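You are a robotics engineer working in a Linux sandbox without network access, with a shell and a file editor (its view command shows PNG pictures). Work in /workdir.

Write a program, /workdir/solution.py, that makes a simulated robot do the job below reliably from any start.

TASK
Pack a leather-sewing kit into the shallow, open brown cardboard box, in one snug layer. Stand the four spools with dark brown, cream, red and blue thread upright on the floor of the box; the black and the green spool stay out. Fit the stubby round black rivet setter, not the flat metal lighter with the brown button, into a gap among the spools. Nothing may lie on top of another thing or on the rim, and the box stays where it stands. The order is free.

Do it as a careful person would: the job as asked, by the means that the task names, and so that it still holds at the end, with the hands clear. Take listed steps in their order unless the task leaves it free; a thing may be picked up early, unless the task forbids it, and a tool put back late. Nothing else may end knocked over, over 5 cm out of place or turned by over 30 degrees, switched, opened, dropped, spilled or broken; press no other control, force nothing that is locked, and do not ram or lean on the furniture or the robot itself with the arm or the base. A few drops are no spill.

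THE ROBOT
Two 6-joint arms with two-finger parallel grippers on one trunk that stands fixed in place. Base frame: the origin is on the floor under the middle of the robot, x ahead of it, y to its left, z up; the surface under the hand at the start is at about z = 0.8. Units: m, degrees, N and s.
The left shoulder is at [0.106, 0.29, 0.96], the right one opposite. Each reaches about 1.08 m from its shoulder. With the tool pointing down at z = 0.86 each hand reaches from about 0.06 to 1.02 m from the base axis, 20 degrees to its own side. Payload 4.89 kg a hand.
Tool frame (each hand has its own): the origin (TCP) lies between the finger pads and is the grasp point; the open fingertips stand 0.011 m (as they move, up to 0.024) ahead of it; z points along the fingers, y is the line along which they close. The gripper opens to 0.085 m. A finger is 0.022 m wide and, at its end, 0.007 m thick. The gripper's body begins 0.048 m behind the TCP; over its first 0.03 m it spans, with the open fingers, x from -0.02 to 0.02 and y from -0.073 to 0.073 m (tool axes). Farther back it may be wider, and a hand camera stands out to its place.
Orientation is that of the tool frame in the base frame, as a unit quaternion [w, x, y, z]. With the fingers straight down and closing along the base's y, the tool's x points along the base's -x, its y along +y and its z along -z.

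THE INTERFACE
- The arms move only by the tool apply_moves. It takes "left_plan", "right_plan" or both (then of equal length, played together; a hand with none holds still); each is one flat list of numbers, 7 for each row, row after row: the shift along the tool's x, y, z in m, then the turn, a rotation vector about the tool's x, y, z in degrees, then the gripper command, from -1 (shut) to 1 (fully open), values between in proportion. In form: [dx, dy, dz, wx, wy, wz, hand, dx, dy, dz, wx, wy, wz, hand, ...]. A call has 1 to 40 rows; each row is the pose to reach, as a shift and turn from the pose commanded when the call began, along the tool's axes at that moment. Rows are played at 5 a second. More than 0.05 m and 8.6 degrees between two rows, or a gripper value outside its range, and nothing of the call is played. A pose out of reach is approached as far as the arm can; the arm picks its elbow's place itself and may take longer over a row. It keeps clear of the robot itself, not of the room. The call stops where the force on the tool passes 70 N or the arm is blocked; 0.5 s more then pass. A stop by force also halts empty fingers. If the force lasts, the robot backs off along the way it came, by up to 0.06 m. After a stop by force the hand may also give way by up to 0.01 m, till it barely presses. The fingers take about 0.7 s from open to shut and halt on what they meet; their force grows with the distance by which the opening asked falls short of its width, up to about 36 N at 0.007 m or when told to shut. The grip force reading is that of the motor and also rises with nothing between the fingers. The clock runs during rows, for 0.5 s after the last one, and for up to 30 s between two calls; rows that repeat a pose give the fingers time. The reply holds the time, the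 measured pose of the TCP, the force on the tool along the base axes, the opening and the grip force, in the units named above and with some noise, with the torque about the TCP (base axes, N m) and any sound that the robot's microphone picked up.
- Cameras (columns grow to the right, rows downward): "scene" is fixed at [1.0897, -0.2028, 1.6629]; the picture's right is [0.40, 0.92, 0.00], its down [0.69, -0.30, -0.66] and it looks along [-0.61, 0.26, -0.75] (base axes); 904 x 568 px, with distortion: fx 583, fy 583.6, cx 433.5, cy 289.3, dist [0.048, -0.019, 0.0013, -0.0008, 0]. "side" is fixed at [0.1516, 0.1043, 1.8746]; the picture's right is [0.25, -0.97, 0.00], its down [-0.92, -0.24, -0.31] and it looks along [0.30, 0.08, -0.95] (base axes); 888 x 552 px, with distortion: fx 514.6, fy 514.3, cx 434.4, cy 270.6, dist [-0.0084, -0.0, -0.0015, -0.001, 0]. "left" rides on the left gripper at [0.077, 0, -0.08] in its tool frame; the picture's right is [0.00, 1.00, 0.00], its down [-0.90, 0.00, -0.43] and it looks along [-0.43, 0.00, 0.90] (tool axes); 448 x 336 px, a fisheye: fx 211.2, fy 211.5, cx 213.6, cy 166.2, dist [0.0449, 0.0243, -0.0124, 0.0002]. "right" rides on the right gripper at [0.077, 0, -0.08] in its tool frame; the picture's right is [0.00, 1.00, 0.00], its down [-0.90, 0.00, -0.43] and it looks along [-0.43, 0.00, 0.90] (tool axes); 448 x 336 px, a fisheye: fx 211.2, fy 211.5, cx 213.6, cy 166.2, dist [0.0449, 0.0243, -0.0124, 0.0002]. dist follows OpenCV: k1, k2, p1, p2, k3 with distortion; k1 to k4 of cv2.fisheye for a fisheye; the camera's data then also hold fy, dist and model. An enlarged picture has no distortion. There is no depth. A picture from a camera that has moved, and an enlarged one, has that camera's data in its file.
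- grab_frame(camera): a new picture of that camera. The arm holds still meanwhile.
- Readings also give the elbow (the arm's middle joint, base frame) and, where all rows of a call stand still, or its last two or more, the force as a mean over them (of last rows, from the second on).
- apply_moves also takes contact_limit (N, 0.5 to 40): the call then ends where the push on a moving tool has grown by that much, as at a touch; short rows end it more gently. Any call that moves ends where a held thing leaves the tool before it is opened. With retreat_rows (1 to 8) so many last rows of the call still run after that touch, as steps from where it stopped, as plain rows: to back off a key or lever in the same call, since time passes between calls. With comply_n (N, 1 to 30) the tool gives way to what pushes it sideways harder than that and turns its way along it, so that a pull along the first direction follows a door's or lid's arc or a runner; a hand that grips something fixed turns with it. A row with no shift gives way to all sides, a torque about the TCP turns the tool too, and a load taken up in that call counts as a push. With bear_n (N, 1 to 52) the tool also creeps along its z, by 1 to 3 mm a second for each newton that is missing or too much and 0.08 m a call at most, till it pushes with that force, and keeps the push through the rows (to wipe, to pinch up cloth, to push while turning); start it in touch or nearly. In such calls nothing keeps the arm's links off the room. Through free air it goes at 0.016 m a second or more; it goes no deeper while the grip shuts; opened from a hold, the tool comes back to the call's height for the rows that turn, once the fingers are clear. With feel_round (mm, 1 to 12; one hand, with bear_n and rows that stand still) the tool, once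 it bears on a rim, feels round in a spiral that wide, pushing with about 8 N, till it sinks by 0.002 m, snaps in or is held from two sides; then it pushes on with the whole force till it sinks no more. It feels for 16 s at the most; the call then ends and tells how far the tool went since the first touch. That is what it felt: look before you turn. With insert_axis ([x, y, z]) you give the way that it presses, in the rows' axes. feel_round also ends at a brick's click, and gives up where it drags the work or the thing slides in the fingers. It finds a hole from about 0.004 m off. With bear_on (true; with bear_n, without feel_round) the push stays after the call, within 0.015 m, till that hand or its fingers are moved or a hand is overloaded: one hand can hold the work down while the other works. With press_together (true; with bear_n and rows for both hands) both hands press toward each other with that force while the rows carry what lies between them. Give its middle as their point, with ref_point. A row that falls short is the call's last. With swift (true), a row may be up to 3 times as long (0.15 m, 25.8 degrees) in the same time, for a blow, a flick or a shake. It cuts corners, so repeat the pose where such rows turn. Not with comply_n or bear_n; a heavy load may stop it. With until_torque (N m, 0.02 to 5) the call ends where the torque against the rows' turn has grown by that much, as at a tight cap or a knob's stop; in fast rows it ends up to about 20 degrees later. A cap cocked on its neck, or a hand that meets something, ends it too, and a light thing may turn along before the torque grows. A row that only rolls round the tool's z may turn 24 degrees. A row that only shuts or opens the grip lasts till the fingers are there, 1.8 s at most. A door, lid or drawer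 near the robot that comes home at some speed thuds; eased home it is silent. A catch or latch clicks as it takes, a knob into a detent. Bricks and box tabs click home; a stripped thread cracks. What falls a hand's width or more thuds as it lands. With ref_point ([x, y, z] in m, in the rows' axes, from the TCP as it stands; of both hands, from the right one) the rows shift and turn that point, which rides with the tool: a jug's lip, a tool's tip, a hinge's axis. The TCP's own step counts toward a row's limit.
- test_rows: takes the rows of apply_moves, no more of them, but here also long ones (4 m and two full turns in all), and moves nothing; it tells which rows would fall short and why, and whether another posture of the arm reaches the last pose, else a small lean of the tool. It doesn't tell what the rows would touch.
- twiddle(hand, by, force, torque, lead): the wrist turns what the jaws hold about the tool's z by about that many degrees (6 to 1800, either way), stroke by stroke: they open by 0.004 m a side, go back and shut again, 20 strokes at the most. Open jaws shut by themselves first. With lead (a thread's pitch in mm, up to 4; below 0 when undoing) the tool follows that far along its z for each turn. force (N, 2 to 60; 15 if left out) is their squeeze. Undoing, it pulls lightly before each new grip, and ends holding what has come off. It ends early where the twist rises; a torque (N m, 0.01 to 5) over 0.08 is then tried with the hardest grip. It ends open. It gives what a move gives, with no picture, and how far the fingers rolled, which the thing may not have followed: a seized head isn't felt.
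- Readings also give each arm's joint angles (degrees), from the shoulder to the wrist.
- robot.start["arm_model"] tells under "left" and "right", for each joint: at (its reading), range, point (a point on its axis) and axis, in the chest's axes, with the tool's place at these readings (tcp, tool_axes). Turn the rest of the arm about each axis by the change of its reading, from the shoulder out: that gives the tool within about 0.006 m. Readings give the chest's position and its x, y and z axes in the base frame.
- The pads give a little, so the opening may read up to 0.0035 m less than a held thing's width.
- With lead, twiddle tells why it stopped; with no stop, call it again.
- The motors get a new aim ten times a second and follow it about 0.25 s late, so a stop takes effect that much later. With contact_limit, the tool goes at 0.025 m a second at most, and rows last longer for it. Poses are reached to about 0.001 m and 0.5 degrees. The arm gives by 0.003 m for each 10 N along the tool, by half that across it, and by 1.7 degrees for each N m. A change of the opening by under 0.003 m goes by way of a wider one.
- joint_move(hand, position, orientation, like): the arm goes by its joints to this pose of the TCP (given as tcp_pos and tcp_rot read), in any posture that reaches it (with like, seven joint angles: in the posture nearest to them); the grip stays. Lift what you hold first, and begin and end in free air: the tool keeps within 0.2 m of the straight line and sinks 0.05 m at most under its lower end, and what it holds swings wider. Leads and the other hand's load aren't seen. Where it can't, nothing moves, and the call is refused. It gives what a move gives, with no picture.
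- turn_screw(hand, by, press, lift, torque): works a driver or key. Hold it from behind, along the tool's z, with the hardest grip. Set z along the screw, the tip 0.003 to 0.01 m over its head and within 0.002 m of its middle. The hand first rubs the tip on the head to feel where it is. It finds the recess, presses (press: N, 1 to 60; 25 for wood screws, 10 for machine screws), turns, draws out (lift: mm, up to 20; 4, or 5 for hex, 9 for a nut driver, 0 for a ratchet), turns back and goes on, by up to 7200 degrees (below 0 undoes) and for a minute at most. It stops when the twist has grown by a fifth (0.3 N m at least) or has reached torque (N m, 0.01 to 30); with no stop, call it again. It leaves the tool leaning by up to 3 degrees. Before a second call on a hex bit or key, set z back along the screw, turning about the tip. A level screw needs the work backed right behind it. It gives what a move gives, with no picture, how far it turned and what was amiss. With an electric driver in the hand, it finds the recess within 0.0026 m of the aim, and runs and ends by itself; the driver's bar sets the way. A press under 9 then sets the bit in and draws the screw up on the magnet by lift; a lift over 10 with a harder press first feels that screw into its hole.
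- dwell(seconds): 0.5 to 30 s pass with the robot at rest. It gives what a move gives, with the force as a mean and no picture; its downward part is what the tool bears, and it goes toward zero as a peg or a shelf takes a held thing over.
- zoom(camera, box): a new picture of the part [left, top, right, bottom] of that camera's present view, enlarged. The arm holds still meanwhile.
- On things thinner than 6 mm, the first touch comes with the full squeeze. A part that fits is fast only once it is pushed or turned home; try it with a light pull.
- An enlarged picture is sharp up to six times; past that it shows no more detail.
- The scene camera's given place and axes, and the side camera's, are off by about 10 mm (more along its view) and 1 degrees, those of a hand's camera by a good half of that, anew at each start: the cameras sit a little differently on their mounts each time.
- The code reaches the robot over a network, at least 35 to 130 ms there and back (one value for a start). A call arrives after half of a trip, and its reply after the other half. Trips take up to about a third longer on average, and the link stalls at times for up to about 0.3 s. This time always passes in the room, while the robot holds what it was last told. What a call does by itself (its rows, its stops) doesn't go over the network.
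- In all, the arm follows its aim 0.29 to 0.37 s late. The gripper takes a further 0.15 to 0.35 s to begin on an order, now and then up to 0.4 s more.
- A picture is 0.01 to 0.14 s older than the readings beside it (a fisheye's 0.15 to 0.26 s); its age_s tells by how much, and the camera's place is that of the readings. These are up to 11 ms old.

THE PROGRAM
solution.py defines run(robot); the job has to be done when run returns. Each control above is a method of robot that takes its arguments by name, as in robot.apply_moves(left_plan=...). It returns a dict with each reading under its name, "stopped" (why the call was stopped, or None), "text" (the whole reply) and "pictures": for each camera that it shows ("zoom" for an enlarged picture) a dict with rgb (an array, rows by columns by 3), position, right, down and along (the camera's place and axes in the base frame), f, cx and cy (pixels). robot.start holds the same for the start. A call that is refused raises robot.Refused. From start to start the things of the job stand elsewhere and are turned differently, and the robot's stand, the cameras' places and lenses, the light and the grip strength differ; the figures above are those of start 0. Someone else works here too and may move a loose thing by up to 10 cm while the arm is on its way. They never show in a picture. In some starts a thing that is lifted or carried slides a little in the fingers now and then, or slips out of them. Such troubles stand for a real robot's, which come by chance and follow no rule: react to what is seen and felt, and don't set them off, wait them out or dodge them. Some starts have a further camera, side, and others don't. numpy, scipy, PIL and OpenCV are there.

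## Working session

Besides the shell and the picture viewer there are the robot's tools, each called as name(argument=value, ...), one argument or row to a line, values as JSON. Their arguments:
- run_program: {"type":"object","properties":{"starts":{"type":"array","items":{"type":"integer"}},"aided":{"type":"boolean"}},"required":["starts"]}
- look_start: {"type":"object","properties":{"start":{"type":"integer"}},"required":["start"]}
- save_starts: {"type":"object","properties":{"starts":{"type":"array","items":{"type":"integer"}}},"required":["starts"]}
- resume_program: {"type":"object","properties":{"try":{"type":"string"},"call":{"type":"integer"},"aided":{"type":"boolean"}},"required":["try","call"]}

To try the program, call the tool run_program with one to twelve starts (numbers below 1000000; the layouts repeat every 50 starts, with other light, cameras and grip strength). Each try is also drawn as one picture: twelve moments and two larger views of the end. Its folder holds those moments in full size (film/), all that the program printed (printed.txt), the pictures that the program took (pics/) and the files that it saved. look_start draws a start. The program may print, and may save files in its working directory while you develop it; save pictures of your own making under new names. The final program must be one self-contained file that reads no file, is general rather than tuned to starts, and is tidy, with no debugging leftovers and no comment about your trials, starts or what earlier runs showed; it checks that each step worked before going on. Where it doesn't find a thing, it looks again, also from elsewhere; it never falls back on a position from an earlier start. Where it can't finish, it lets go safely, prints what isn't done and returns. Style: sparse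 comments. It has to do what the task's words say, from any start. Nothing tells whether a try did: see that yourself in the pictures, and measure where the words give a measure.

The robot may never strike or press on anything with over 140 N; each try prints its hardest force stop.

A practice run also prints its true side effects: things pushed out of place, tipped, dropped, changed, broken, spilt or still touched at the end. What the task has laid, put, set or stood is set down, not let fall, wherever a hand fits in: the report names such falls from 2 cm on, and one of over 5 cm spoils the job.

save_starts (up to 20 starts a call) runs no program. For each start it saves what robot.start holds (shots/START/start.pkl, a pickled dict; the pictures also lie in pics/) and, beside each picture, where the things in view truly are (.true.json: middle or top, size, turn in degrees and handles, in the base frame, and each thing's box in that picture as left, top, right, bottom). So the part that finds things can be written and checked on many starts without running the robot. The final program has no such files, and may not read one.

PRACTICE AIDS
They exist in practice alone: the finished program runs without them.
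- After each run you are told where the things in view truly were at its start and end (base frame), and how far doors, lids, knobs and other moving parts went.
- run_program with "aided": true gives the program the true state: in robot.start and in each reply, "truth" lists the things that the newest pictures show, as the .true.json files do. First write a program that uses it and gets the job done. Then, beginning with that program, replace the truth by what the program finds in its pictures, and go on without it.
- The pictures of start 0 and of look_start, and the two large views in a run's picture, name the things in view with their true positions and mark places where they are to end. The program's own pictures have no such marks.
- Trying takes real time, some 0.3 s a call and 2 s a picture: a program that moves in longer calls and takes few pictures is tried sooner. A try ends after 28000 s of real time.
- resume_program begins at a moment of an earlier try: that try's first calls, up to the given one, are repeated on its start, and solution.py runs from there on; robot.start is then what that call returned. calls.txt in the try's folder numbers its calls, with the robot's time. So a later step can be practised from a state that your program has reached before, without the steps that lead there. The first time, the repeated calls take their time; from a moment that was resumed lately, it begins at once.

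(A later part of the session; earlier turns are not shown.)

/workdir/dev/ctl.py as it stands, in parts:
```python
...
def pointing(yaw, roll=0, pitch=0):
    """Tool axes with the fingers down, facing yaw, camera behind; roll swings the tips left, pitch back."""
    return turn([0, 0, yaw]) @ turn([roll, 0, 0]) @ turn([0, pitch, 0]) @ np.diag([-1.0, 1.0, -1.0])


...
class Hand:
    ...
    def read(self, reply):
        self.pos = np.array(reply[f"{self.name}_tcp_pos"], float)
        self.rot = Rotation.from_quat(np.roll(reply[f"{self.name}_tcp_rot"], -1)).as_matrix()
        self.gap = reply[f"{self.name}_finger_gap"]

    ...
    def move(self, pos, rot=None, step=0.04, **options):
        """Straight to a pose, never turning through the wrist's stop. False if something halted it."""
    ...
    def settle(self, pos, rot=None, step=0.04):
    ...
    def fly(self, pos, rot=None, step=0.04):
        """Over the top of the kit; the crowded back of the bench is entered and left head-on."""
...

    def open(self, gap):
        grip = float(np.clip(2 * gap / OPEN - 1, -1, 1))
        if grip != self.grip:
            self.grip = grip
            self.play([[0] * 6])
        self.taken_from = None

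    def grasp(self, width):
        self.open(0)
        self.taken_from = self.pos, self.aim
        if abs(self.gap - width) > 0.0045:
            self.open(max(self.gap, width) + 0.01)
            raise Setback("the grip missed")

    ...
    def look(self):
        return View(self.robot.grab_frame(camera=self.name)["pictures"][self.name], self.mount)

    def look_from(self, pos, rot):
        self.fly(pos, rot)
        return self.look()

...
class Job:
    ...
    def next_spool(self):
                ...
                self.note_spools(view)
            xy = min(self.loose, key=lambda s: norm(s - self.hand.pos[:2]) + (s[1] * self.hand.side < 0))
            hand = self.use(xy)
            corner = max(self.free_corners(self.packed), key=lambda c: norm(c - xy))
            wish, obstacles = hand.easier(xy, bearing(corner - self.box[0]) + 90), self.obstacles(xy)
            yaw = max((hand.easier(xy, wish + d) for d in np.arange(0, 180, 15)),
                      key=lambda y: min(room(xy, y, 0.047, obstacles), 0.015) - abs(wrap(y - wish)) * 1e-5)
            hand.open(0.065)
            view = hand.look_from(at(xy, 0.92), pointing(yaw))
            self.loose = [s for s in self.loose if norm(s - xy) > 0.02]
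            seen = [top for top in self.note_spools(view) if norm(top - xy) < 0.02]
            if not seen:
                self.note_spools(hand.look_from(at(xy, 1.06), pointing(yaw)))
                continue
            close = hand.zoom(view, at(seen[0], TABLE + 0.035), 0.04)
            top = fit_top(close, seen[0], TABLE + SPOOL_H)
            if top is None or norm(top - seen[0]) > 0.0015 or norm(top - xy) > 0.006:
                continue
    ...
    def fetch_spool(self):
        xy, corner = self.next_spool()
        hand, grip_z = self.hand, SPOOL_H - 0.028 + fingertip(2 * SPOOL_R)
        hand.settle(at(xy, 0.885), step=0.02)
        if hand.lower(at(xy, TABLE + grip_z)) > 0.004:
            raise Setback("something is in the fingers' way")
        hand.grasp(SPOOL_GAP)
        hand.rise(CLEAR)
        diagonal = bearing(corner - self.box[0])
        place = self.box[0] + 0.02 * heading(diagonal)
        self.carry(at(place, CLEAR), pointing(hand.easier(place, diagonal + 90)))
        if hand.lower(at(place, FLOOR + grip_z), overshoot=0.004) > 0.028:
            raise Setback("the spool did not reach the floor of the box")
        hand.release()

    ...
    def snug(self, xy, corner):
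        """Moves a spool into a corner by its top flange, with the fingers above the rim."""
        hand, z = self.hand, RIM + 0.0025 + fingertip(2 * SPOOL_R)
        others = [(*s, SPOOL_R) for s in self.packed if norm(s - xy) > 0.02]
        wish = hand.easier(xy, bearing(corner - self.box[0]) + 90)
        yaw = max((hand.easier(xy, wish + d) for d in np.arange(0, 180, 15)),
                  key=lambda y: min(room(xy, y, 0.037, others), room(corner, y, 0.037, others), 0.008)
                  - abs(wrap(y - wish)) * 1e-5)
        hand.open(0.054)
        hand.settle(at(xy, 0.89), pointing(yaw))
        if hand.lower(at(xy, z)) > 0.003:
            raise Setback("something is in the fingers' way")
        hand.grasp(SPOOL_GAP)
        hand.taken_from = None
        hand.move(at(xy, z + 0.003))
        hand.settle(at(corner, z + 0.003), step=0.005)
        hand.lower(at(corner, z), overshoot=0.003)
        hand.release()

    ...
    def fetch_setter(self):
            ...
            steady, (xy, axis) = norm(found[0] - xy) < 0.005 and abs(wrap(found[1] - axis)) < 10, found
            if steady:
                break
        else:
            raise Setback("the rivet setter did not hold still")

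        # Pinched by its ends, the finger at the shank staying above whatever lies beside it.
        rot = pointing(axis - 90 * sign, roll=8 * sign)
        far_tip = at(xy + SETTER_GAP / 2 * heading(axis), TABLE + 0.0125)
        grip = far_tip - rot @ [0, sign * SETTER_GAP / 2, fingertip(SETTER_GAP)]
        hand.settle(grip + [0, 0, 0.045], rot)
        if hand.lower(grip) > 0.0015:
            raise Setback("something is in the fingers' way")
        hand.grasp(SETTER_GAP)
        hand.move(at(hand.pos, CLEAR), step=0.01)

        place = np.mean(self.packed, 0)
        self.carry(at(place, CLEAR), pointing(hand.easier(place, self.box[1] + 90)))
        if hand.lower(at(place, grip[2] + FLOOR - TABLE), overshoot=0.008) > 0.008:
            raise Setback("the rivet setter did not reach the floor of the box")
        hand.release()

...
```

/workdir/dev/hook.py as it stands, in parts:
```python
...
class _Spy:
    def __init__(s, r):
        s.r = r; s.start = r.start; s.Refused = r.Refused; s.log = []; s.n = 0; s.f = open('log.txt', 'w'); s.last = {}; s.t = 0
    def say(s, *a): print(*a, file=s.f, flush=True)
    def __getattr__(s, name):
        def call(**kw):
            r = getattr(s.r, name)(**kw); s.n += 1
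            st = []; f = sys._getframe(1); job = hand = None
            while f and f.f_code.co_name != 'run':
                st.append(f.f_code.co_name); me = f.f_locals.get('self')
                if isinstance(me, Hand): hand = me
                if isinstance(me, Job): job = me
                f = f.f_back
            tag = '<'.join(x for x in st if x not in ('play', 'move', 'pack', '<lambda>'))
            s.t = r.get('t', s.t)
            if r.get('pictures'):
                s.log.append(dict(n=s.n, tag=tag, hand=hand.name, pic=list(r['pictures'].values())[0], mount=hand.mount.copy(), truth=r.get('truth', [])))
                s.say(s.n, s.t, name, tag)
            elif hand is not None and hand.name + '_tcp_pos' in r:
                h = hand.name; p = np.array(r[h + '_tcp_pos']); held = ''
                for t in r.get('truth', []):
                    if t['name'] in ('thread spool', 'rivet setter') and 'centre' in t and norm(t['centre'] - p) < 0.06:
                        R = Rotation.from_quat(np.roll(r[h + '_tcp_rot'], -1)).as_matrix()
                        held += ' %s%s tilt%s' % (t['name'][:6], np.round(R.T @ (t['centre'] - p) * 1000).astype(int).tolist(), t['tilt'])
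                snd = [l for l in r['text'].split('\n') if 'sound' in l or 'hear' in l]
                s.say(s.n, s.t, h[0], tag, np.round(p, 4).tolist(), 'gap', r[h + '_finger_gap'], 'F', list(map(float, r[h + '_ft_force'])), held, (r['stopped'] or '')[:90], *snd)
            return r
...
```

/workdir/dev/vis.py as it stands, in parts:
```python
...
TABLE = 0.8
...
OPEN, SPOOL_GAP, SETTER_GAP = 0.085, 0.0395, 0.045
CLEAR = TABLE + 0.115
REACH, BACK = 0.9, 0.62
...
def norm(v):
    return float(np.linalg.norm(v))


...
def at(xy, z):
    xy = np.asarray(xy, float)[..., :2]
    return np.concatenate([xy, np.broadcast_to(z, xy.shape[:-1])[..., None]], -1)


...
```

View /workdir/v/a.png

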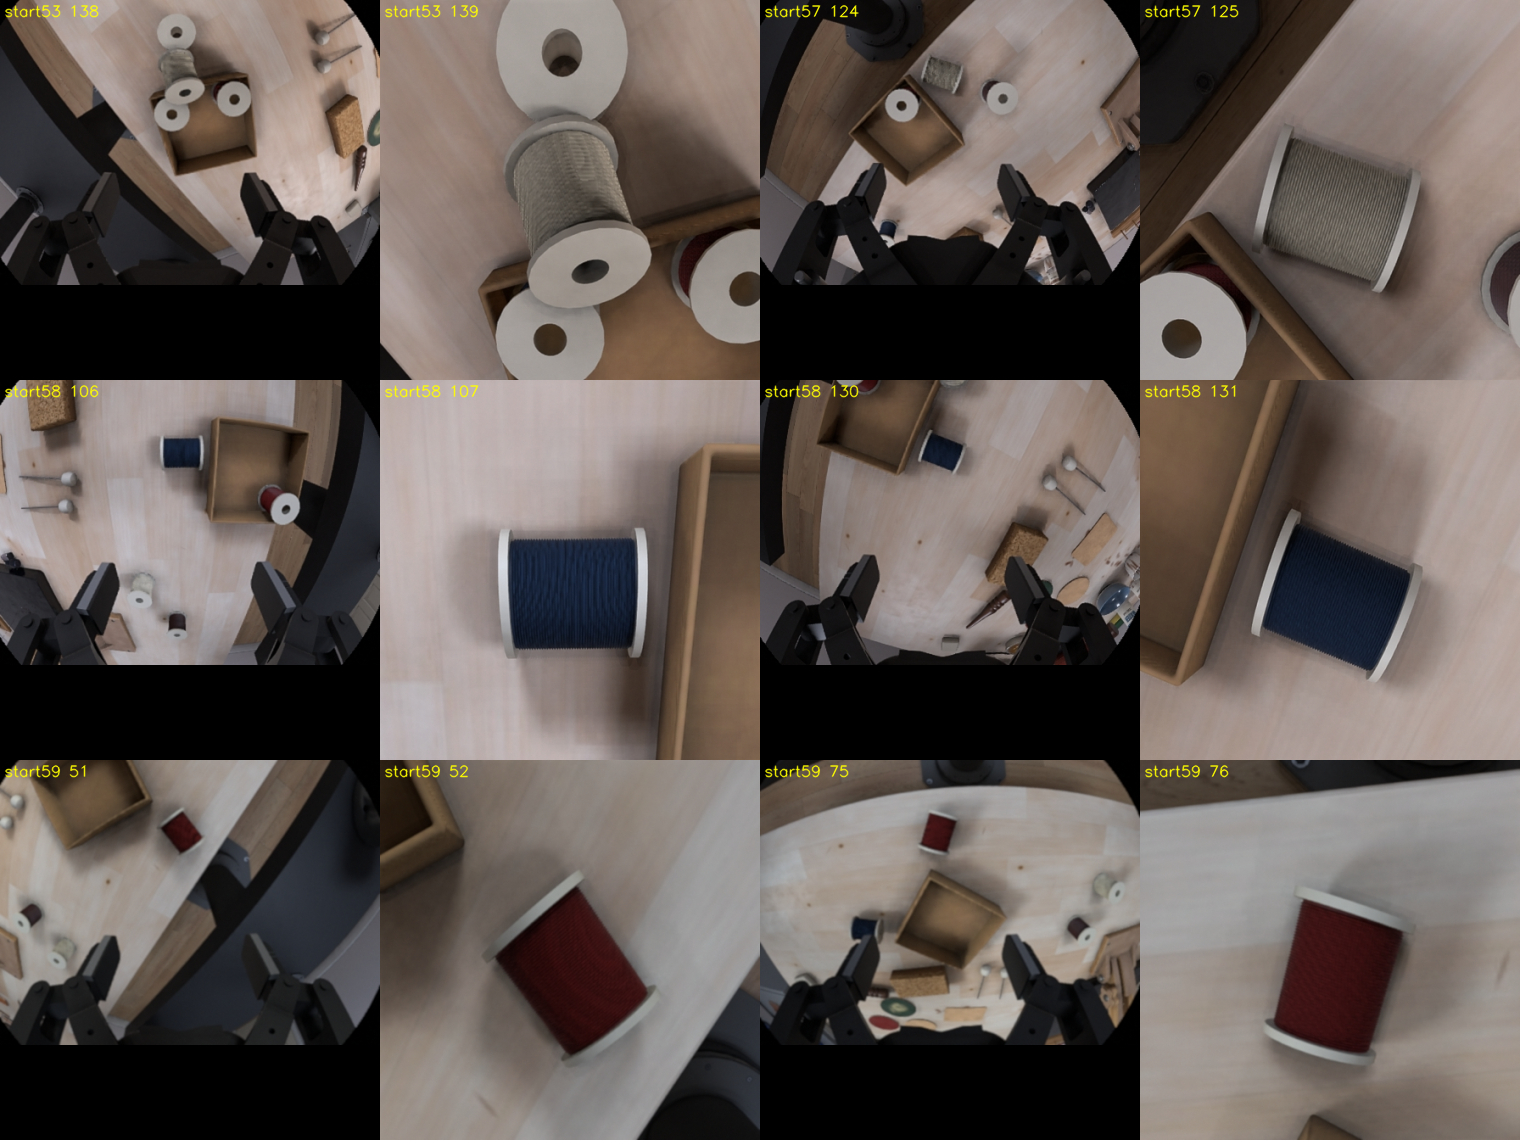

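```bash
cd /workdir && python - <<'E'
s=open('dev/ctl.py').read()
s=s.replace('''    def open(self, gap):
''','''    def trim(self, pos):
        """Steps to pos again till its height is met closely."""
        for _ in range(12):
            if abs(self.pos[2] - pos[2]) < 0.0006:
                break
            self.move(pos, contact_limit=5)

    def open(self, gap):
''')
s=s.replace('''            view = hand.look_from(at(xy, 0.92), pointing(yaw))
''','''            hand.fly(at(xy, CLEAR), pointing(yaw))
            hand.settle(at(xy, HOVER), step=0.02)
            view = hand.look()
''')
s=s.replace('''        hand.settle(at(xy, 0.885), step=0.02)
''','''        hand.move(at(xy, HOVER))
''')
s=s.replace('at(xy, 0.89)','at(xy, HOVER + 0.005)')
s=s.replace('TABLE + 0.0125)','TABLE + 0.0122)')
s=s.replace('''        hand.grasp(SETTER_GAP)
''','''        hand.trim(grip)
        hand.grasp(SETTER_GAP)
''')
open('dev/ctl.py','w').write(s)
s=open('dev/vis.py').read()
s=s.replace('CLEAR = TABLE + 0.115','CLEAR, HOVER = TABLE + 0.115, TABLE + 0.085')
open('dev/vis.py','w').write(s)
s=open('dev/hook.py').read()
s=s.replace('''            s.t = r.get('t', s.t)
''','''            s.t = r.get('t', s.t)
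            cs = [np.array(t['centre']) for t in r.get('truth', []) if t['name'] in ('thread spool', 'rivet setter') and 'centre' in t]
            if hand is not None and 'left_tcp_pos' in r:
                p = np.array(r[hand.name + '_tcp_pos'])
                for c in cs:
                    if s.known and c[0] < 0.95 and norm(c - p) > 0.05 and all(norm(c - k) > 0.008 for k in s.known): s.say('   NEW', c.tolist(), 'hand dist %.3f' % norm(c - p))
            s.known += [c for c in cs if all(norm(c - k) > 0.004 for k in s.known)]
''')
s=s.replace("s.last = {};","s.known = [np.array(t['centre']) for t in r.start.get('truth', []) if 'centre' in t and t['name'] in ('thread spool', 'rivet setter')];")
open('dev/hook.py','w').write(s)
E
cat > mk.sh <<'E'
cd /workdir; cat dev/vis.py dev/ctl.py "$@" > solution.py
E
sh mk.sh dev/hook.py
```

```text
(no output)
```

run_program(
  starts=[50,52,53,54,55,56,57,59,62,64,66,69],
  aided=true,
)

```text
start 50: the program ran to its end; ended at 377 s after 302 calls; force stops 0; side effects: none; picture: runs/013_start50/film.png
truly, at the start (base frame, m): thread spool middle [0.456, 0.272, 0.823], turned -148.0 degrees; gift box top [0.552, 0.141, 0.804], turned 104.0 degrees; thread spool middle [0.462, 0.545, 0.823], turned 5.0 degrees; thread spool middle [0.393, -0.122, 0.823], turned 115.0 degrees; thread spool middle [0.339, 0.096, 0.823], turned 14.0 degrees; rivet setter middle [0.855, 0.087, 0.81], turned -85.0 degrees; wool dauber middle [0.687, -0.093, 0.807], turned 112.0 degrees; wool dauber middle [0.702, -0.044, 0.807], turned 120.0 degrees; sanding block middle [0.655, -0.22, 0.815], turned -85.0 degrees; gift box middle [0.552, 0.141, 0.82], turned 104.0 degrees; leather panel middle [0.825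, -0.13, 0.801], turned -98.0 degrees; edge slicker middle [0.688, -0.37, 0.812], turned -8.0 degrees; glue brush middle [0.63, 0.7, 0.805], turned -86.0 degrees; leather coaster middle [0.775, -0.3, 0.802], turned -30.0 degrees; clamp knob middle [0.76, 0.253, 0.88], turned to 0.0 degrees (shut -660.0, open 1800.0); moving jaw middle [0.809, 0.272, 0.935], slid to 0.0 (shut -0.006, open 0.015)
truly, at the end (base frame, m): thread spool middle [0.596, 0.115, 0.827], turned -147.0 degrees; gift box top [0.552, 0.14, 0.804], turned 104.0 degrees; thread spool middle [0.506, 0.165, 0.827], turned 5.0 degrees; thread spool middle [0.578, 0.183, 0.827], turned 115.0 degrees; thread spool middle [0.524, 0.097, 0.827], turned 14.0 degrees; rivet setter middle [0.55, 0.138, 0.814], turned 15.0 degrees; hard felt block middle [0.68, -0.54, 0.809], turned -70.0 degrees; edge slicker middle [0.688, -0.37, 0.812], turned -8.0 degrees; glue brush middle [0.63, 0.7, 0.805], turned -86.0 degrees; edge burnisher plug middle [0.805, -0.597, 0.9], turned 180.0 degrees
truly, parts that move: clamp knob turns from -660 (shut) to 1800 (open) degrees: 0 at the start, 0 to 0 on the way, 0 at the end; moving jaw slides from -6 (shut) to 15 (open) mm: 0 at the start, 0 to 0 on the way, 0 at the end; lighter button slides from 0 (shut) to 3 (open) mm: -0 at the start, -0 to -0 on the way, -0 at the end; orange pouch flap turns from 0 (shut) to 165 (open) degrees: -0 at the start, -0 to -0 on the way, -0 at the end
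302 The kit is packed.
t 377.0 real 373

start 52: the program did not end by itself; ended at 3777 s after 4642 calls; force stops 0; side effects: none; picture: runs/013_start52/film.png
truly, at the start (base frame, m): thread spool middle [0.579, 0.244, 0.823], turned -150.0 degrees; gift box top [0.541, 0.043, 0.804], turned -80.0 degrees; thread spool middle [0.444, -0.077, 0.823], turned 77.0 degrees; thread spool middle [0.377, -0.437, 0.823], turned -46.0 degrees; thread spool middle [0.358, -0.351, 0.823], turned 21.0 degrees; rivet setter middle [0.855, 0.087, 0.81], turned -85.0 degrees; gift box middle [0.541, 0.043, 0.82], turned -80.0 degrees; clamp knob middle [0.76, 0.253, 0.88], turned to 0.0 degrees (shut -660.0, open 1800.0); moving jaw middle [0.809, 0.272, 0.935], slid to 0.0 (shut -0.006, open 0.015); wool dauber middle [0.702, -0.044, 0.807], turned 120.0 degrees; wool dauber middle [0.687, -0.093, 0.807], turned 112.0 degrees; sanding block middle [0.655, -0.22, 0.815], turned -85.0 degrees; edge slicker middle [0.688, -0.37, 0.812], turned -8.0 degrees; unstitched key pouch middle [0.905, 0.297, 1.06], turned -87.0 degrees; mini lighter middle [0.869, 0.072, 0.806], turned -75.0 degrees; lighter button middle [0.884, 0.083, 0.806], slid to -0.0 (shut 0.0, open 0.003)
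truly, at the end (base frame, m): thread spool middle [0.579, 0.244, 0.823], turned -150.0 degrees; gift box top [0.542, 0.043, 0.804], turned -80.0 degrees; thread spool middle [0.572, 0.084, 0.827], turned 77.0 degrees; thread spool middle [0.584, 0.015, 0.827], turned -49.0 degrees; thread spool middle [0.5, 0.071, 0.827], turned 22.0 degrees; rivet setter middle [0.855, 0.087, 0.81], turned -85.0 degrees; hard felt block middle [0.68, -0.54, 0.809], turned -70.0 degrees; edge slicker middle [0.688, -0.37, 0.812], turned -8.0 degrees; glue brush middle [0.63, 0.7, 0.805], turned -86.0 degrees; edge burnisher plug middle [0.805, -0.597, 0.9], turned 180.0 degrees; clamp knob middle [0.76, 0.253, 0.88], turned to 0.0 degrees (shut -660.0, open 1800.0); moving jaw middle [0.809, 0.272, 0.935], slid to 0.0 (shut -0.006, open 0.015)
truly, parts that move: clamp knob turns from -660 (shut) to 1800 (open) degrees: 0 at the start, 0 to 0 on the way, 0 at the end; moving jaw slides from -6 (shut) to 15 (open) mm: 0 at the start, 0 to 0 on the way, 0 at the end; lighter button slides from 0 (shut) to 3 (open) mm: -0 at the start, -0 to -0 on the way, -0 at the end
200 Trying again: no spool held still.
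322 Trying again: no spool held still.
461 Trying again: no spool held still.
593 Trying again: no spool held still.
728 Trying again: no spool held still.
859 Trying again: no spool held still.
991 Trying again: no spool held still.
1121 Trying again: no spool held still.
1254 Trying again: no spool held still.
1378 Trying again: no spool held still.
1501 Trying again: no spool held still.
1629 Trying again: no spool held still.
1759 Trying again: no spool held still.
1884 Trying again: no spool held still.
2016 Trying again: no spool held still.
2145 Trying again: no spool held still.
2273 Trying again: no spool held still.
2407 Trying again: no spool held still.
2535 Trying again: no spool held still.
2671 Trying again: no spool held still.
2802 Trying again: no spool held still.
2938 Trying again: no spool held still.
3072 Trying again: no spool held still.
3200 Trying again: no spool held still.
3327 Trying again: no spool held still.
3456 Trying again: no spool held still.
3593 Trying again: no spool held still.
3723 Trying again: no spool held still.
3854 Trying again: no spool held still.
3984 Trying again: no spool held still.
4119 Trying again: no spool held still.
4253 Trying again: no spool held still.
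4386 Trying again: no spool held still.
4517 Trying again: no spool held still.
4642 Not packed: 1 of the spools and the rivet setter.

start 53: the program ran to its end; ended at 314 s after 207 calls; force stops 0; side effects: none; picture: runs/013_start53/film.png
truly, at the start (base frame, m): thread spool middle [0.444, 0.217, 0.823], turned 106.0 degrees; gift box top [0.377, -0.067, 0.804], turned -109.0 degrees; thread spool middle [0.398, 0.29, 0.823], turned 126.0 degrees; thread spool middle [0.325, -0.209, 0.823], turned 107.0 degrees; thread spool middle [0.344, -0.357, 0.823], turned 81.0 degrees; rivet setter middle [0.805, 0.087, 0.81], turned -85.0 degrees; moving jaw middle [0.759, 0.273, 0.935], slid to 0.0 (shut -0.006, open 0.015); clamp knob middle [0.71, 0.253, 0.88], turned to 0.0 degrees (shut -660.0, open 1800.0); unstitched key pouch middle [0.855, 0.297, 1.06], turned -87.0 degrees; waxed thread middle [0.897, 0.307, 0.928]; sanding block middle [0.605, -0.22, 0.815], turned -85.0 degrees; edge slicker middle [0.638, -0.37, 0.812], turned -8.0 degrees; harness needle middle [0.864, 0.227, 0.83], turned 2.0 degrees; granite slab middle [0.869, 0.331, 0.815], turned -89.0 degrees; leather coaster middle [0.725, -0.3, 0.802], turned -30.0 degrees; wool dauber middle [0.637, -0.093, 0.807], turned 112.0 degrees
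truly, at the end (base frame, m): thread spool middle [0.4, -0.11, 0.827], turned 105.0 degrees; gift box top [0.377, -0.067, 0.804], turned -109.0 degrees; thread spool middle [0.331, -0.087, 0.827], turned 127.0 degrees; thread spool middle [0.422, -0.046, 0.827], turned 106.0 degrees; thread spool middle [0.351, -0.021, 0.827], turned 78.0 degrees; rivet setter middle [0.376, -0.067, 0.814], turned -18.0 degrees; hard felt block middle [0.63, -0.54, 0.809], turned -70.0 degrees; edge slicker middle [0.638, -0.37, 0.812], turned -8.0 degrees; edge burnisher plug middle [0.755, -0.597, 0.9], turned -180.0 degrees; glue brush middle [0.58, 0.7, 0.805], turned -86.0 degrees; moving jaw middle [0.759, 0.273, 0.935], slid to 0.0 (shut -0.006, open 0.015); clamp knob middle [0.71, 0.253, 0.88], turned to 0.0 degrees (shut -660.0, open 1800.0); sanding block middle [0.605, -0.22, 0.815], turned -85.0 degrees; door key middle [0.726, 0.634, 0.802], turned -10.0 degrees
truly, parts that move: moving jaw slides from -6 (shut) to 15 (open) mm: 0 at the start, 0 to 0 on the way, 0 at the end; clamp knob turns from -660 (shut) to 1800 (open) degrees: 0 at the start, 0 to 0 on the way, 0 at the end; lighter button slides from 0 (shut) to 3 (open) mm: -0 at the start, -0 to -0 on the way, -0 at the end
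207 The kit is packed.
t 314.0 real 317

start 54: the program ran to its end; ended at 300 s after 204 calls; force stops 0; side effects: none; picture: runs/013_start54/film.png
truly, at the start (base frame, m): thread spool middle [0.443, 0.357, 0.823], turned 75.0 degrees; gift box top [0.451, -0.154, 0.804], turned -81.0 degrees; thread spool middle [0.516, 0.099, 0.823], turned 0.0 degrees; thread spool middle [0.448, -0.27, 0.823], turned 112.0 degrees; thread spool middle [0.494, -0.546, 0.823], turned -75.0 degrees; rivet setter middle [0.805, 0.137, 0.81], turned -85.0 degrees; clamp knob middle [0.71, 0.303, 0.88], turned to 0.0 degrees (shut -660.0, open 1800.0); moving jaw middle [0.759, 0.322, 0.935], slid to 0.0 (shut -0.006, open 0.015); edge burnisher plug middle [0.755, -0.547, 0.9], turned 180.0 degrees; unstitched key pouch middle [0.856, 0.347, 1.06], turned -87.0 degrees; edge slicker middle [0.638, -0.32, 0.812], turned -8.0 degrees; hard felt block middle [0.63, -0.49, 0.809], turned -70.0 degrees; wax tin lid middle [0.83, -0.44, 0.818], turned -90.0 degrees; wax tin middle [0.83, -0.44, 0.81], turned -90.0 degrees; leather coaster middle [0.725, -0.25, 0.802], turned -30.0 degrees; leather coaster middle [0.82, -0.32, 0.802], turned -60.0 degrees
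truly, at the end (base frame, m): thread spool middle [0.494, -0.181, 0.827], turned -103.0 degrees; gift box top [0.453, -0.153, 0.804], turned -81.0 degrees; thread spool middle [0.421, -0.192, 0.827], turned -1.0 degrees; thread spool middle [0.484, -0.115, 0.827], turned 125.0 degrees; thread spool middle [0.411, -0.123, 0.827], turned -74.0 degrees; rivet setter middle [0.451, -0.155, 0.814], turned 9.0 degrees; hard felt block middle [0.63, -0.49, 0.809], turned -70.0 degrees; edge burnisher plug middle [0.755, -0.547, 0.9], turned 180.0 degrees; moving jaw middle [0.759, 0.322, 0.935], slid to 0.0 (shut -0.006, open 0.015); clamp knob middle [0.71, 0.303, 0.88], turned to 0.0 degrees (shut -660.0, open 1800.0); edge slicker middle [0.638, -0.32, 0.812], turned -8.0 degrees; glue brush middle [0.58, 0.75, 0.805], turned -86.0 degrees; unstitched key pouch middle [0.856, 0.347, 1.06], turned -87.0 degrees; gift box middle [0.453, -0.153, 0.82], turned -81.0 degrees
truly, parts that move: clamp knob turns from -660 (shut) to 1800 (open) degrees: 0 at the start, 0 to 0 on the way, 0 at the end; moving jaw slides from -6 (shut) to 15 (open) mm: 0 at the start, 0 to 0 on the way, 0 at the end; lighter button slides from 0 (shut) to 3 (open) mm: -0 at the start, -0 to -0 on the way, -0 at the end
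204 The kit is packed.
t 300.0 real 280

start 55: the program ran to its end; ended at 499 s after 434 calls; force stops 0; side effects: none; picture: runs/013_start55/film.png
truly, at the start (base frame, m): thread spool middle [0.411, 0.398, 0.823], turned -134.0 degrees; gift box top [0.46, 0.017, 0.804], turned 157.0 degrees; thread spool middle [0.393, 0.235, 0.823], turned -79.0 degrees; thread spool middle [0.302, -0.083, 0.823], turned 30.0 degrees; thread spool middle [0.353, -0.162, 0.823], turned 47.0 degrees; rivet setter middle [0.805, 0.087, 0.81], turned -85.0 degrees; moving jaw middle [0.759, 0.273, 0.935], slid to 0.0 (shut -0.006, open 0.015); unstitched key pouch middle [0.855, 0.297, 1.06], turned -87.0 degrees; clamp knob middle [0.71, 0.253, 0.88], turned to 0.0 degrees (shut -660.0, open 1800.0); gift box middle [0.46, 0.017, 0.82], turned 157.0 degrees; waxed thread middle [0.897, 0.307, 0.928]; wool dauber middle [0.637, -0.093, 0.807], turned 112.0 degrees; wool dauber middle [0.652, -0.044, 0.807], turned 120.0 degrees; sanding block middle [0.605, -0.22, 0.815], turned -85.0 degrees; granite slab middle [0.869, 0.331, 0.815], turned -89.0 degrees; door key middle [0.726, 0.634, 0.802], turned -10.0 degrees
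truly, at the end (base frame, m): thread spool middle [0.415, -0.003, 0.827], turned -133.0 degrees; gift box top [0.461, 0.017, 0.804], turned 157.0 degrees; thread spool middle [0.478, -0.03, 0.827], turned -80.0 degrees; thread spool middle [0.507, 0.039, 0.827], turned 76.0 degrees; thread spool middle [0.445, 0.067, 0.827], turned 47.0 degrees; rivet setter middle [0.462, 0.017, 0.814], turned -113.0 degrees; hard felt block middle [0.63, -0.54, 0.809], turned -70.0 degrees; edge slicker middle [0.638, -0.37, 0.812], turned -8.0 degrees; edge burnisher plug middle [0.755, -0.597, 0.9], turned -180.0 degrees; glue brush middle [0.58, 0.7, 0.805], turned -86.0 degrees; moving jaw middle [0.759, 0.273, 0.935], slid to 0.0 (shut -0.006, open 0.015); clamp knob middle [0.71, 0.253, 0.88], turned to 0.0 degrees (shut -660.0, open 1800.0); sanding block middle [0.605, -0.22, 0.815], turned -85.0 degrees; door key middle [0.726, 0.634, 0.802], turned -10.0 degrees
truly, parts that move: moving jaw slides from -6 (shut) to 15 (open) mm: 0 at the start, 0 to 0 on the way, 0 at the end; clamp knob turns from -660 (shut) to 1800 (open) degrees: 0 at the start, 0 to 0 on the way, 0 at the end; lighter button slides from 0 (shut) to 3 (open) mm: -0 at the start, -0 to -0 on the way, -0 at the end
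148 Trying again: no spool held still.
434 The kit is packed.
t 498.5 real 482

start 56: the program ran to its end; ended at 289 s after 204 calls; force stops 0; side effects: none; picture: runs/013_start56/film.png
truly, at the start (base frame, m): thread spool middle [0.377, 0.288, 0.823], turned 19.0 degrees; gift box top [0.475, -0.011, 0.804], turned 154.0 degrees; thread spool middle [0.559, 0.193, 0.823], turned 139.0 degrees; thread spool middle [0.379, -0.136, 0.823], turned 79.0 degrees; thread spool middle [0.421, -0.431, 0.823], turned -118.0 degrees; rivet setter middle [0.855, 0.087, 0.81], turned -85.0 degrees; sanding block middle [0.655, -0.22, 0.815], turned -85.0 degrees; wool dauber middle [0.687, -0.093, 0.807], turned 112.0 degrees; clamp knob middle [0.76, 0.253, 0.88], turned to 0.0 degrees (shut -660.0, open 1800.0); moving jaw middle [0.809, 0.273, 0.935], slid to 0.0 (shut -0.006, open 0.015); gift box middle [0.475, -0.011, 0.82], turned 154.0 degrees; wool dauber middle [0.702, -0.044, 0.807], turned 120.0 degrees; edge slicker middle [0.688, -0.37, 0.812], turned -8.0 degrees; unstitched key pouch middle [0.905, 0.297, 1.06], turned -87.0 degrees; leather coaster middle [0.775, -0.3, 0.802], turned -30.0 degrees; leather panel middle [0.825, -0.13, 0.801], turned -98.0 degrees
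truly, at the end (base frame, m): thread spool middle [0.429, -0.029, 0.827], turned 19.0 degrees; gift box top [0.477, -0.011, 0.804], turned 154.0 degrees; thread spool middle [0.491, -0.059, 0.827], turned 137.0 degrees; thread spool middle [0.523, 0.007, 0.827], turned 79.0 degrees; thread spool middle [0.461, 0.039, 0.827], turned -119.0 degrees; rivet setter middle [0.476, -0.009, 0.814], turned -115.0 degrees; hard felt block middle [0.68, -0.54, 0.809], turned -70.0 degrees; edge slicker middle [0.688, -0.37, 0.812], turned -8.0 degrees; glue brush middle [0.63, 0.7, 0.805], turned -86.0 degrees; edge burnisher plug middle [0.805, -0.597, 0.9], turned -180.0 degrees; sanding block middle [0.655, -0.22, 0.815], turned -85.0 degrees
truly, parts that move: clamp knob turns from -660 (shut) to 1800 (open) degrees: 0 at the start, 0 to 0 on the way, 0 at the end; moving jaw slides from -6 (shut) to 15 (open) mm: 0 at the start, 0 to 0 on the way, 0 at the end; lighter button slides from 0 (shut) to 3 (open) mm: -0 at the start, -0 to -0 on the way, -0 at the end
204 The kit is packed.
t 289.4 real 298

start 57: the program ran to its end; ended at 4285 s after 4942 calls; force stops 0; side effects: none; picture: runs/013_start57/film.png
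truly, at the start (base frame, m): thread spool middle [0.514, 0.119, 0.823], turned 125.0 degrees; gift box top [0.43, -0.067, 0.804], turned -97.0 degrees; thread spool middle [0.498, 0.281, 0.823], turned 10.0 degrees; thread spool middle [0.471, -0.333, 0.823], turned 156.0 degrees; thread spool middle [0.616, -0.319, 0.823], turned -29.0 degrees; rivet setter middle [0.905, 0.087, 0.81], turned -85.0 degrees; edge slicker middle [0.738, -0.37, 0.812], turned -8.0 degrees; sanding block middle [0.705, -0.22, 0.815], turned -85.0 degrees; leather coaster middle [0.825, -0.3, 0.802], turned -30.0 degrees; wool dauber middle [0.737, -0.093, 0.807], turned 112.0 degrees; hard felt block middle [0.73, -0.54, 0.809], turned -70.0 degrees; leather coaster middle [0.92, -0.37, 0.802], turned -60.0 degrees; clamp knob middle [0.81, 0.253, 0.88], turned to 0.0 degrees (shut -660.0, open 1800.0); edge burnisher plug middle [0.855, -0.597, 0.9], turned 180.0 degrees; leather coaster middle [0.935, -0.26, 0.802], turned -90.0 degrees; wool dauber middle [0.752, -0.044, 0.807], turned 120.0 degrees
truly, at the end (base frame, m): thread spool middle [0.514, 0.119, 0.823], turned 125.0 degrees; gift box top [0.43, -0.067, 0.804], turned -97.0 degrees; thread spool middle [0.498, 0.281, 0.823], turned 10.0 degrees; thread spool middle [0.471, -0.333, 0.823], turned 156.0 degrees; thread spool middle [0.616, -0.319, 0.823], turned -29.0 degrees; rivet setter middle [0.905, 0.087, 0.81], turned -85.0 degrees; hard felt block middle [0.73, -0.54, 0.809], turned -70.0 degrees; edge slicker middle [0.738, -0.37, 0.812], turned -8.0 degrees; glue brush middle [0.68, 0.7, 0.805], turned -86.0 degrees
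truly, parts that move: clamp knob turns from -660 (shut) to 1800 (open) degrees: 0 at the start, 0 to 0 on the way, 0 at the end; moving jaw slides from -6 (shut) to 15 (open) mm: 0 at the start, 0 to 0 on the way, 0 at the end
146 Trying again: no spool held still.
267 Trying again: no spool held still.
389 Trying again: no spool held still.
511 Trying again: no spool held still.
637 Trying again: no spool held still.
757 Trying again: no spool held still.
879 Trying again: no spool held still.
994 Trying again: no spool held still.
1117 Trying again: no spool held still.
1235 Trying again: no spool held still.
1361 Trying again: no spool held still.
1487 Trying again: no spool held still.
1608 Trying again: no spool held still.
1736 Trying again: no spool held still.
1855 Trying again: no spool held still.
1979 Trying again: no spool held still.
2101 Trying again: no spool held still.
2231 Trying again: no spool held still.
2348 Trying again: no spool held still.
2473 Trying again: no spool held still.
2598 Trying again: no spool held still.
2724 Trying again: no spool held still.
2846 Trying again: no spool held still.
2966 Trying again: no spool held still.
3091 Trying again: no spool held still.
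3210 Trying again: no spool held still.
3327 Trying again: no spool held still.
3451 Trying again: no spool held still.
3575 Trying again: no spool held still.
3702 Trying again: no spool held still.
3826 Trying again: no spool held still.
3951 Trying again: no spool held still.
4080 Trying again: no spool held still.
4207 Trying again: no spool held still.
4333 Trying again: no spool held still.
4457 Trying again: no spool held still.
4577 Trying again: no spool held still.
4696 Trying again: no spool held still.
4821 Trying again: no spool held still.
4937 Trying again: no spool held still.
4942 Not packed: 4 of the spools and the rivet setter.
t 4284.6 real 3894

start 59: the program ran to its end; ended at 314 s after 243 calls; force stops 0; side effects: none; picture: runs/013_start59/film.png
truly, at the start (base frame, m): thread spool middle [0.508, 0.097, 0.823], turned -31.0 degrees; gift box top [0.464, -0.154, 0.804], turned 146.0 degrees; thread spool middle [0.424, 0.141, 0.823], turned -146.0 degrees; thread spool middle [0.322, -0.173, 0.823], turned 146.0 degrees; thread spool middle [0.511, -0.512, 0.823], turned -135.0 degrees; rivet setter middle [0.805, 0.087, 0.81], turned -85.0 degrees; moving jaw middle [0.759, 0.273, 0.935], slid to 0.0 (shut -0.006, open 0.015); clamp knob middle [0.71, 0.253, 0.88], turned to 0.0 degrees (shut -660.0, open 1800.0); unstitched key pouch middle [0.855, 0.297, 1.06], turned -87.0 degrees; edge burnisher plug middle [0.755, -0.597, 0.9], turned -180.0 degrees; edge slicker middle [0.638, -0.37, 0.812], turned -8.0 degrees; hard felt block middle [0.63, -0.54, 0.809], turned -70.0 degrees; leather coaster middle [0.725, -0.3, 0.802], turned -30.0 degrees; waxed thread middle [0.897, 0.307, 0.928]; harness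 needle middle [0.864, 0.227, 0.83], turned 2.0 degrees; mini lighter middle [0.819, 0.073, 0.806], turned -75.0 degrees
truly, at the end (base frame, m): thread spool middle [0.473, -0.203, 0.827], turned -30.0 degrees; gift box top [0.465, -0.154, 0.804], turned 146.0 degrees; thread spool middle [0.417, -0.166, 0.827], turned -145.0 degrees; thread spool middle [0.515, -0.144, 0.827], turned -169.0 degrees; thread spool middle [0.459, -0.103, 0.827], turned -137.0 degrees; rivet setter middle [0.468, -0.151, 0.814], turned -124.0 degrees; hard felt block middle [0.63, -0.54, 0.809], turned -70.0 degrees; edge slicker middle [0.638, -0.37, 0.812], turned -8.0 degrees; edge burnisher plug middle [0.755, -0.597, 0.9], turned -180.0 degrees; glue brush middle [0.58, 0.7, 0.805], turned -86.0 degrees; moving jaw middle [0.759, 0.273, 0.935], slid to 0.0 (shut -0.006, open 0.015); clamp knob middle [0.71, 0.253, 0.88], turned to 0.0 degrees (shut -660.0, open 1800.0); sanding block middle [0.605, -0.22, 0.815], turned -85.0 degrees; door key middle [0.726, 0.634, 0.802], turned -10.0 degrees
truly, parts that move: moving jaw slides from -6 (shut) to 15 (open) mm: 0 at the start, 0 to 0 on the way, 0 at the end; clamp knob turns from -660 (shut) to 1800 (open) degrees: 0 at the start, 0 to 0 on the way, 0 at the end; lighter button slides from 0 (shut) to 3 (open) mm: -0 at the start, -0 to -0 on the way, -0 at the end
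243 The kit is packed.
t 314.4 real 310

start 62: the program ran to its end; ended at 411 s after 330 calls; force stops 0; side effects: none; picture: runs/013_start62/film.png
truly, at the start (base frame, m): thread spool middle [0.582, 0.498, 0.823], turned -38.0 degrees; gift box top [0.454, 0.132, 0.804], turned 179.0 degrees; thread spool middle [0.443, 0.432, 0.823], turned -153.0 degrees; thread spool middle [0.568, -0.11, 0.823], turned -147.0 degrees; thread spool middle [0.486, -0.157, 0.823], turned -93.0 degrees; rivet setter middle [0.905, 0.087, 0.81], turned -85.0 degrees; wool dauber middle [0.737, -0.093, 0.807], turned 112.0 degrees; wool dauber middle [0.752, -0.044, 0.807], turned 120.0 degrees; sanding block middle [0.705, -0.22, 0.815], turned -85.0 degrees; gift box middle [0.454, 0.132, 0.82], turned 179.0 degrees; glue brush middle [0.68, 0.7, 0.805], turned -86.0 degrees; clamp knob middle [0.81, 0.253, 0.88], turned to 0.0 degrees (shut -660.0, open 1800.0); moving jaw middle [0.859, 0.272, 0.935], slid to 0.0 (shut -0.006, open 0.015); edge slicker middle [0.738, -0.37, 0.812], turned -8.0 degrees; leather panel middle [0.875, -0.13, 0.801], turned -98.0 degrees; door key middle [0.826, 0.634, 0.802], turned -10.0 degrees
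truly, at the end (base frame, m): thread spool middle [0.418, 0.097, 0.827], turned -38.0 degrees; gift box top [0.454, 0.133, 0.804], turned 179.0 degrees; thread spool middle [0.487, 0.096, 0.827], turned -153.0 degrees; thread spool middle [0.421, 0.171, 0.827], turned -149.0 degrees; thread spool middle [0.489, 0.17, 0.827], turned -93.0 degrees; rivet setter middle [0.453, 0.135, 0.814], turned -92.0 degrees; hard felt block middle [0.73, -0.54, 0.809], turned -70.0 degrees; glue brush middle [0.68, 0.7, 0.805], turned -86.0 degrees; edge slicker middle [0.738, -0.37, 0.812], turned -8.0 degrees
truly, parts that move: clamp knob turns from -660 (shut) to 1800 (open) degrees: 0 at the start, 0 to 0 on the way, 0 at the end; moving jaw slides from -6 (shut) to 15 (open) mm: 0 at the start, 0 to 0 on the way, 0 at the end; lighter button slides from 0 (shut) to 3 (open) mm: -0 at the start, -0 to -0 on the way, -0 at the end; orange pouch flap turns from 0 (shut) to 165 (open) degrees: -0 at the start, -0 to -0 on the way, -0 at the end
145 Trying again: no spool held still.
330 The kit is packed.
t 410.6 real 408

start 64: the program ran to its end; ended at 320 s after 211 calls; force stops 0; side effects: none; picture: runs/013_start64/film.png
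truly, at the start (base frame, m): thread spool middle [0.515, 0.344, 0.823], turned 36.0 degrees; gift box top [0.499, 0.038, 0.804], turned -13.0 degrees; thread spool middle [0.365, 0.471, 0.823], turned 18.0 degrees; thread spool middle [0.388, 0.029, 0.823], turned -12.0 degrees; thread spool middle [0.294, -0.13, 0.823], turned 20.0 degrees; rivet setter middle [0.805, 0.087, 0.81], turned -85.0 degrees; wool dauber middle [0.652, -0.044, 0.807], turned 120.0 degrees; gift box middle [0.499, 0.038, 0.82], turned -13.0 degrees; wool dauber middle [0.637, -0.093, 0.807], turned 112.0 degrees; sanding block middle [0.605, -0.22, 0.815], turned -85.0 degrees; leather panel middle [0.775, -0.13, 0.801], turned -98.0 degrees; clamp knob middle [0.71, 0.253, 0.88], turned to 0.0 degrees (shut -660.0, open 1800.0); moving jaw middle [0.759, 0.272, 0.935], slid to 0.0 (shut -0.006, open 0.015); mini lighter middle [0.819, 0.072, 0.806], turned -75.0 degrees; glue brush middle [0.58, 0.7, 0.805], turned -86.0 degrees; lighter button middle [0.834, 0.083, 0.806], slid to -0.0 (shut 0.0, open 0.003)
truly, at the end (base frame, m): thread spool middle [0.459, 0.011, 0.827], turned 36.0 degrees; gift box top [0.501, 0.039, 0.804], turned -13.0 degrees; thread spool middle [0.476, 0.084, 0.827], turned 17.0 degrees; thread spool middle [0.527, -0.005, 0.827], turned 4.0 degrees; thread spool middle [0.543, 0.066, 0.827], turned -162.0 degrees; rivet setter middle [0.5, 0.041, 0.814], turned -103.0 degrees; hard felt block middle [0.63, -0.54, 0.809], turned -70.0 degrees; edge slicker middle [0.638, -0.37, 0.812], turned -8.0 degrees; edge burnisher plug middle [0.755, -0.597, 0.9], turned 180.0 degrees; glue brush middle [0.58, 0.7, 0.805], turned -86.0 degrees; moving jaw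 middle [0.759, 0.272, 0.935], slid to 0.0 (shut -0.006, open 0.015); clamp knob middle [0.71, 0.253, 0.88], turned to 0.0 degrees (shut -660.0, open 1800.0); sanding block middle [0.605, -0.22, 0.815], turned -85.0 degrees; door key middle [0.726, 0.634, 0.802], turned -10.0 degrees
truly, parts that move: clamp knob turns from -660 (shut) to 1800 (open) degrees: 0 at the start, 0 to 0 on the way, 0 at the end; moving jaw slides from -6 (shut) to 15 (open) mm: 0 at the start, 0 to 0 on the way, 0 at the end; lighter button slides from 0 (shut) to 3 (open) mm: -0 at the start, -0 to -0 on the way, -0 at the end
211 The kit is packed.
t 319.7 real 317

start 66: the program ran to its end; ended at 333 s after 223 calls; force stops 0; side effects: none; picture: runs/013_start66/film.png
truly, at the start (base frame, m): thread spool middle [0.511, 0.525, 0.823], turned -46.0 degrees; gift box top [0.459, 0.116, 0.804], turned 89.0 degrees; thread spool middle [0.417, 0.333, 0.823], turned -140.0 degrees; thread spool middle [0.511, -0.222, 0.823], turned 74.0 degrees; thread spool middle [0.605, -0.221, 0.823], turned 138.0 degrees; rivet setter middle [0.905, 0.087, 0.81], turned -85.0 degrees; sanding block middle [0.705, -0.22, 0.815], turned -85.0 degrees; wool dauber middle [0.737, -0.093, 0.807], turned 112.0 degrees; wool dauber middle [0.752, -0.044, 0.807], turned 120.0 degrees; edge slicker middle [0.738, -0.37, 0.812], turned -8.0 degrees; clamp knob middle [0.81, 0.253, 0.88], turned to 0.0 degrees (shut -660.0, open 1800.0); moving jaw middle [0.859, 0.272, 0.935], slid to 0.0 (shut -0.006, open 0.015); leather coaster middle [0.825, -0.3, 0.802], turned -30.0 degrees; gift box middle [0.459, 0.116, 0.82], turned 89.0 degrees; leather panel middle [0.875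, -0.13, 0.801], turned -98.0 degrees; glue brush middle [0.68, 0.7, 0.805], turned -86.0 degrees
truly, at the end (base frame, m): thread spool middle [0.422, 0.082, 0.827], turned -46.0 degrees; gift box top [0.459, 0.117, 0.804], turned 89.0 degrees; thread spool middle [0.495, 0.083, 0.827], turned -141.0 degrees; thread spool middle [0.421, 0.151, 0.827], turned 41.0 degrees; thread spool middle [0.496, 0.151, 0.827], turned 151.0 degrees; rivet setter middle [0.459, 0.114, 0.814], turned -1.0 degrees; hard felt block middle [0.73, -0.54, 0.809], turned -70.0 degrees; glue brush middle [0.68, 0.7, 0.805], turned -86.0 degrees; edge slicker middle [0.738, -0.37, 0.812], turned -8.0 degrees
truly, parts that move: clamp knob turns from -660 (shut) to 1800 (open) degrees: 0 at the start, 0 to 0 on the way, 0 at the end; moving jaw slides from -6 (shut) to 15 (open) mm: 0 at the start, 0 to 0 on the way, 0 at the end; lighter button slides from 0 (shut) to 3 (open) mm: -0 at the start, -0 to -0 on the way, -0 at the end; orange pouch flap turns from 0 (shut) to 165 (open) degrees: -0 at the start, -0 to -0 on the way, -0 at the end
223 The kit is packed.
t 332.9 real 328

start 69: the program ran to its end; ended at 3990 s after 4808 calls; force stops 0; side effects: none; picture: runs/013_start69/film.png
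truly, at the start (base frame, m): thread spool middle [0.547, -0.085, 0.823], turned 161.0 degrees; gift box top [0.553, -0.209, 0.804], turned 81.0 degrees; thread spool middle [0.483, 0.016, 0.823], turned 66.0 degrees; thread spool middle [0.594, -0.488, 0.823], turned -158.0 degrees; thread spool middle [0.496, -0.448, 0.823], turned -105.0 degrees; rivet setter middle [0.905, 0.037, 0.81], turned -85.0 degrees; wool dauber middle [0.752, -0.094, 0.807], turned 120.0 degrees; clamp knob middle [0.81, 0.203, 0.88], turned to 0.0 degrees (shut -660.0, open 1800.0); wool dauber middle [0.737, -0.143, 0.807], turned 112.0 degrees; moving jaw middle [0.859, 0.223, 0.935], slid to 0.0 (shut -0.006, open 0.015); gift box middle [0.553, -0.209, 0.82], turned 81.0 degrees; edge slicker middle [0.738, -0.42, 0.812], turned -8.0 degrees; sanding block middle [0.705, -0.27, 0.815], turned -85.0 degrees; hard felt block middle [0.73, -0.59, 0.809], turned -70.0 degrees; mini lighter middle [0.919, 0.023, 0.806], turned -75.0 degrees; unstitched key pouch middle [0.955, 0.247, 1.06], turned -87.0 degrees
truly, at the end (base frame, m): thread spool middle [0.583, -0.246, 0.827], turned 159.0 degrees; gift box top [0.553, -0.208, 0.804], turned 81.0 degrees; thread spool middle [0.483, 0.016, 0.823], turned 66.0 degrees; thread spool middle [0.594, -0.488, 0.823], turned -158.0 degrees; thread spool middle [0.596, -0.179, 0.827], turned -105.0 degrees; rivet setter middle [0.905, 0.037, 0.81], turned -85.0 degrees; glue brush middle [0.68, 0.65, 0.805], turned -86.0 degrees; gift box middle [0.553, -0.208, 0.82], turned 81.0 degrees; edge slicker middle [0.738, -0.42, 0.812], turned -8.0 degrees; hard felt block middle [0.73, -0.59, 0.809], turned -70.0 degrees; sanding block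 middle [0.705, -0.27, 0.815], turned -85.0 degrees
truly, parts that move: clamp knob turns from -660 (shut) to 1800 (open) degrees: 0 at the start, 0 to 0 on the way, 0 at the end; moving jaw slides from -6 (shut) to 15 (open) mm: 0 at the start, 0 to 0 on the way, 0 at the end; lighter button slides from 0 (shut) to 3 (open) mm: -0 at the start, -0 to -0 on the way, -0 at the end
238 Trying again: no spool held still.
369 Trying again: no spool held still.
500 Trying again: no spool held still.
630 Trying again: no spool held still.
766 Trying again: no spool held still.
901 Trying again: no spool held still.
1032 Trying again: no spool held still.
1163 Trying again: no spool held still.
1297 Trying again: no spool held still.
1425 Trying again: no spool held still.
1555 Trying again: no spool held still.
1688 Trying again: no spool held still.
1815 Trying again: no spool held still.
1944 Trying again: no spool held still.
2073 Trying again: no spool held still.
2205 Trying again: no spool held still.
2340 Trying again: no spool held still.
2468 Trying again: no spool held still.
2598 Trying again: no spool held still.
2731 Trying again: no spool held still.
2862 Trying again: no spool held still.
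2990 Trying again: no spool held still.
3124 Trying again: no spool held still.
3255 Trying again: no spool held still.
3388 Trying again: no spool held still.
3517 Trying again: no spool held still.
3650 Trying again: no spool held still.
3779 Trying again: no spool held still.
3903 Trying again: no spool held still.
4031 Trying again: no spool held still.
4159 Trying again: no spool held still.
4287 Trying again: no spool held still.
4416 Trying again: no spool held still.
4545 Trying again: no spool held still.
4673 Trying again: no spool held still.
4803 Trying again: no spool held still.
4808 Not packed: 2 of the spools and the rivet setter.
t 3990.4 real 3697
```

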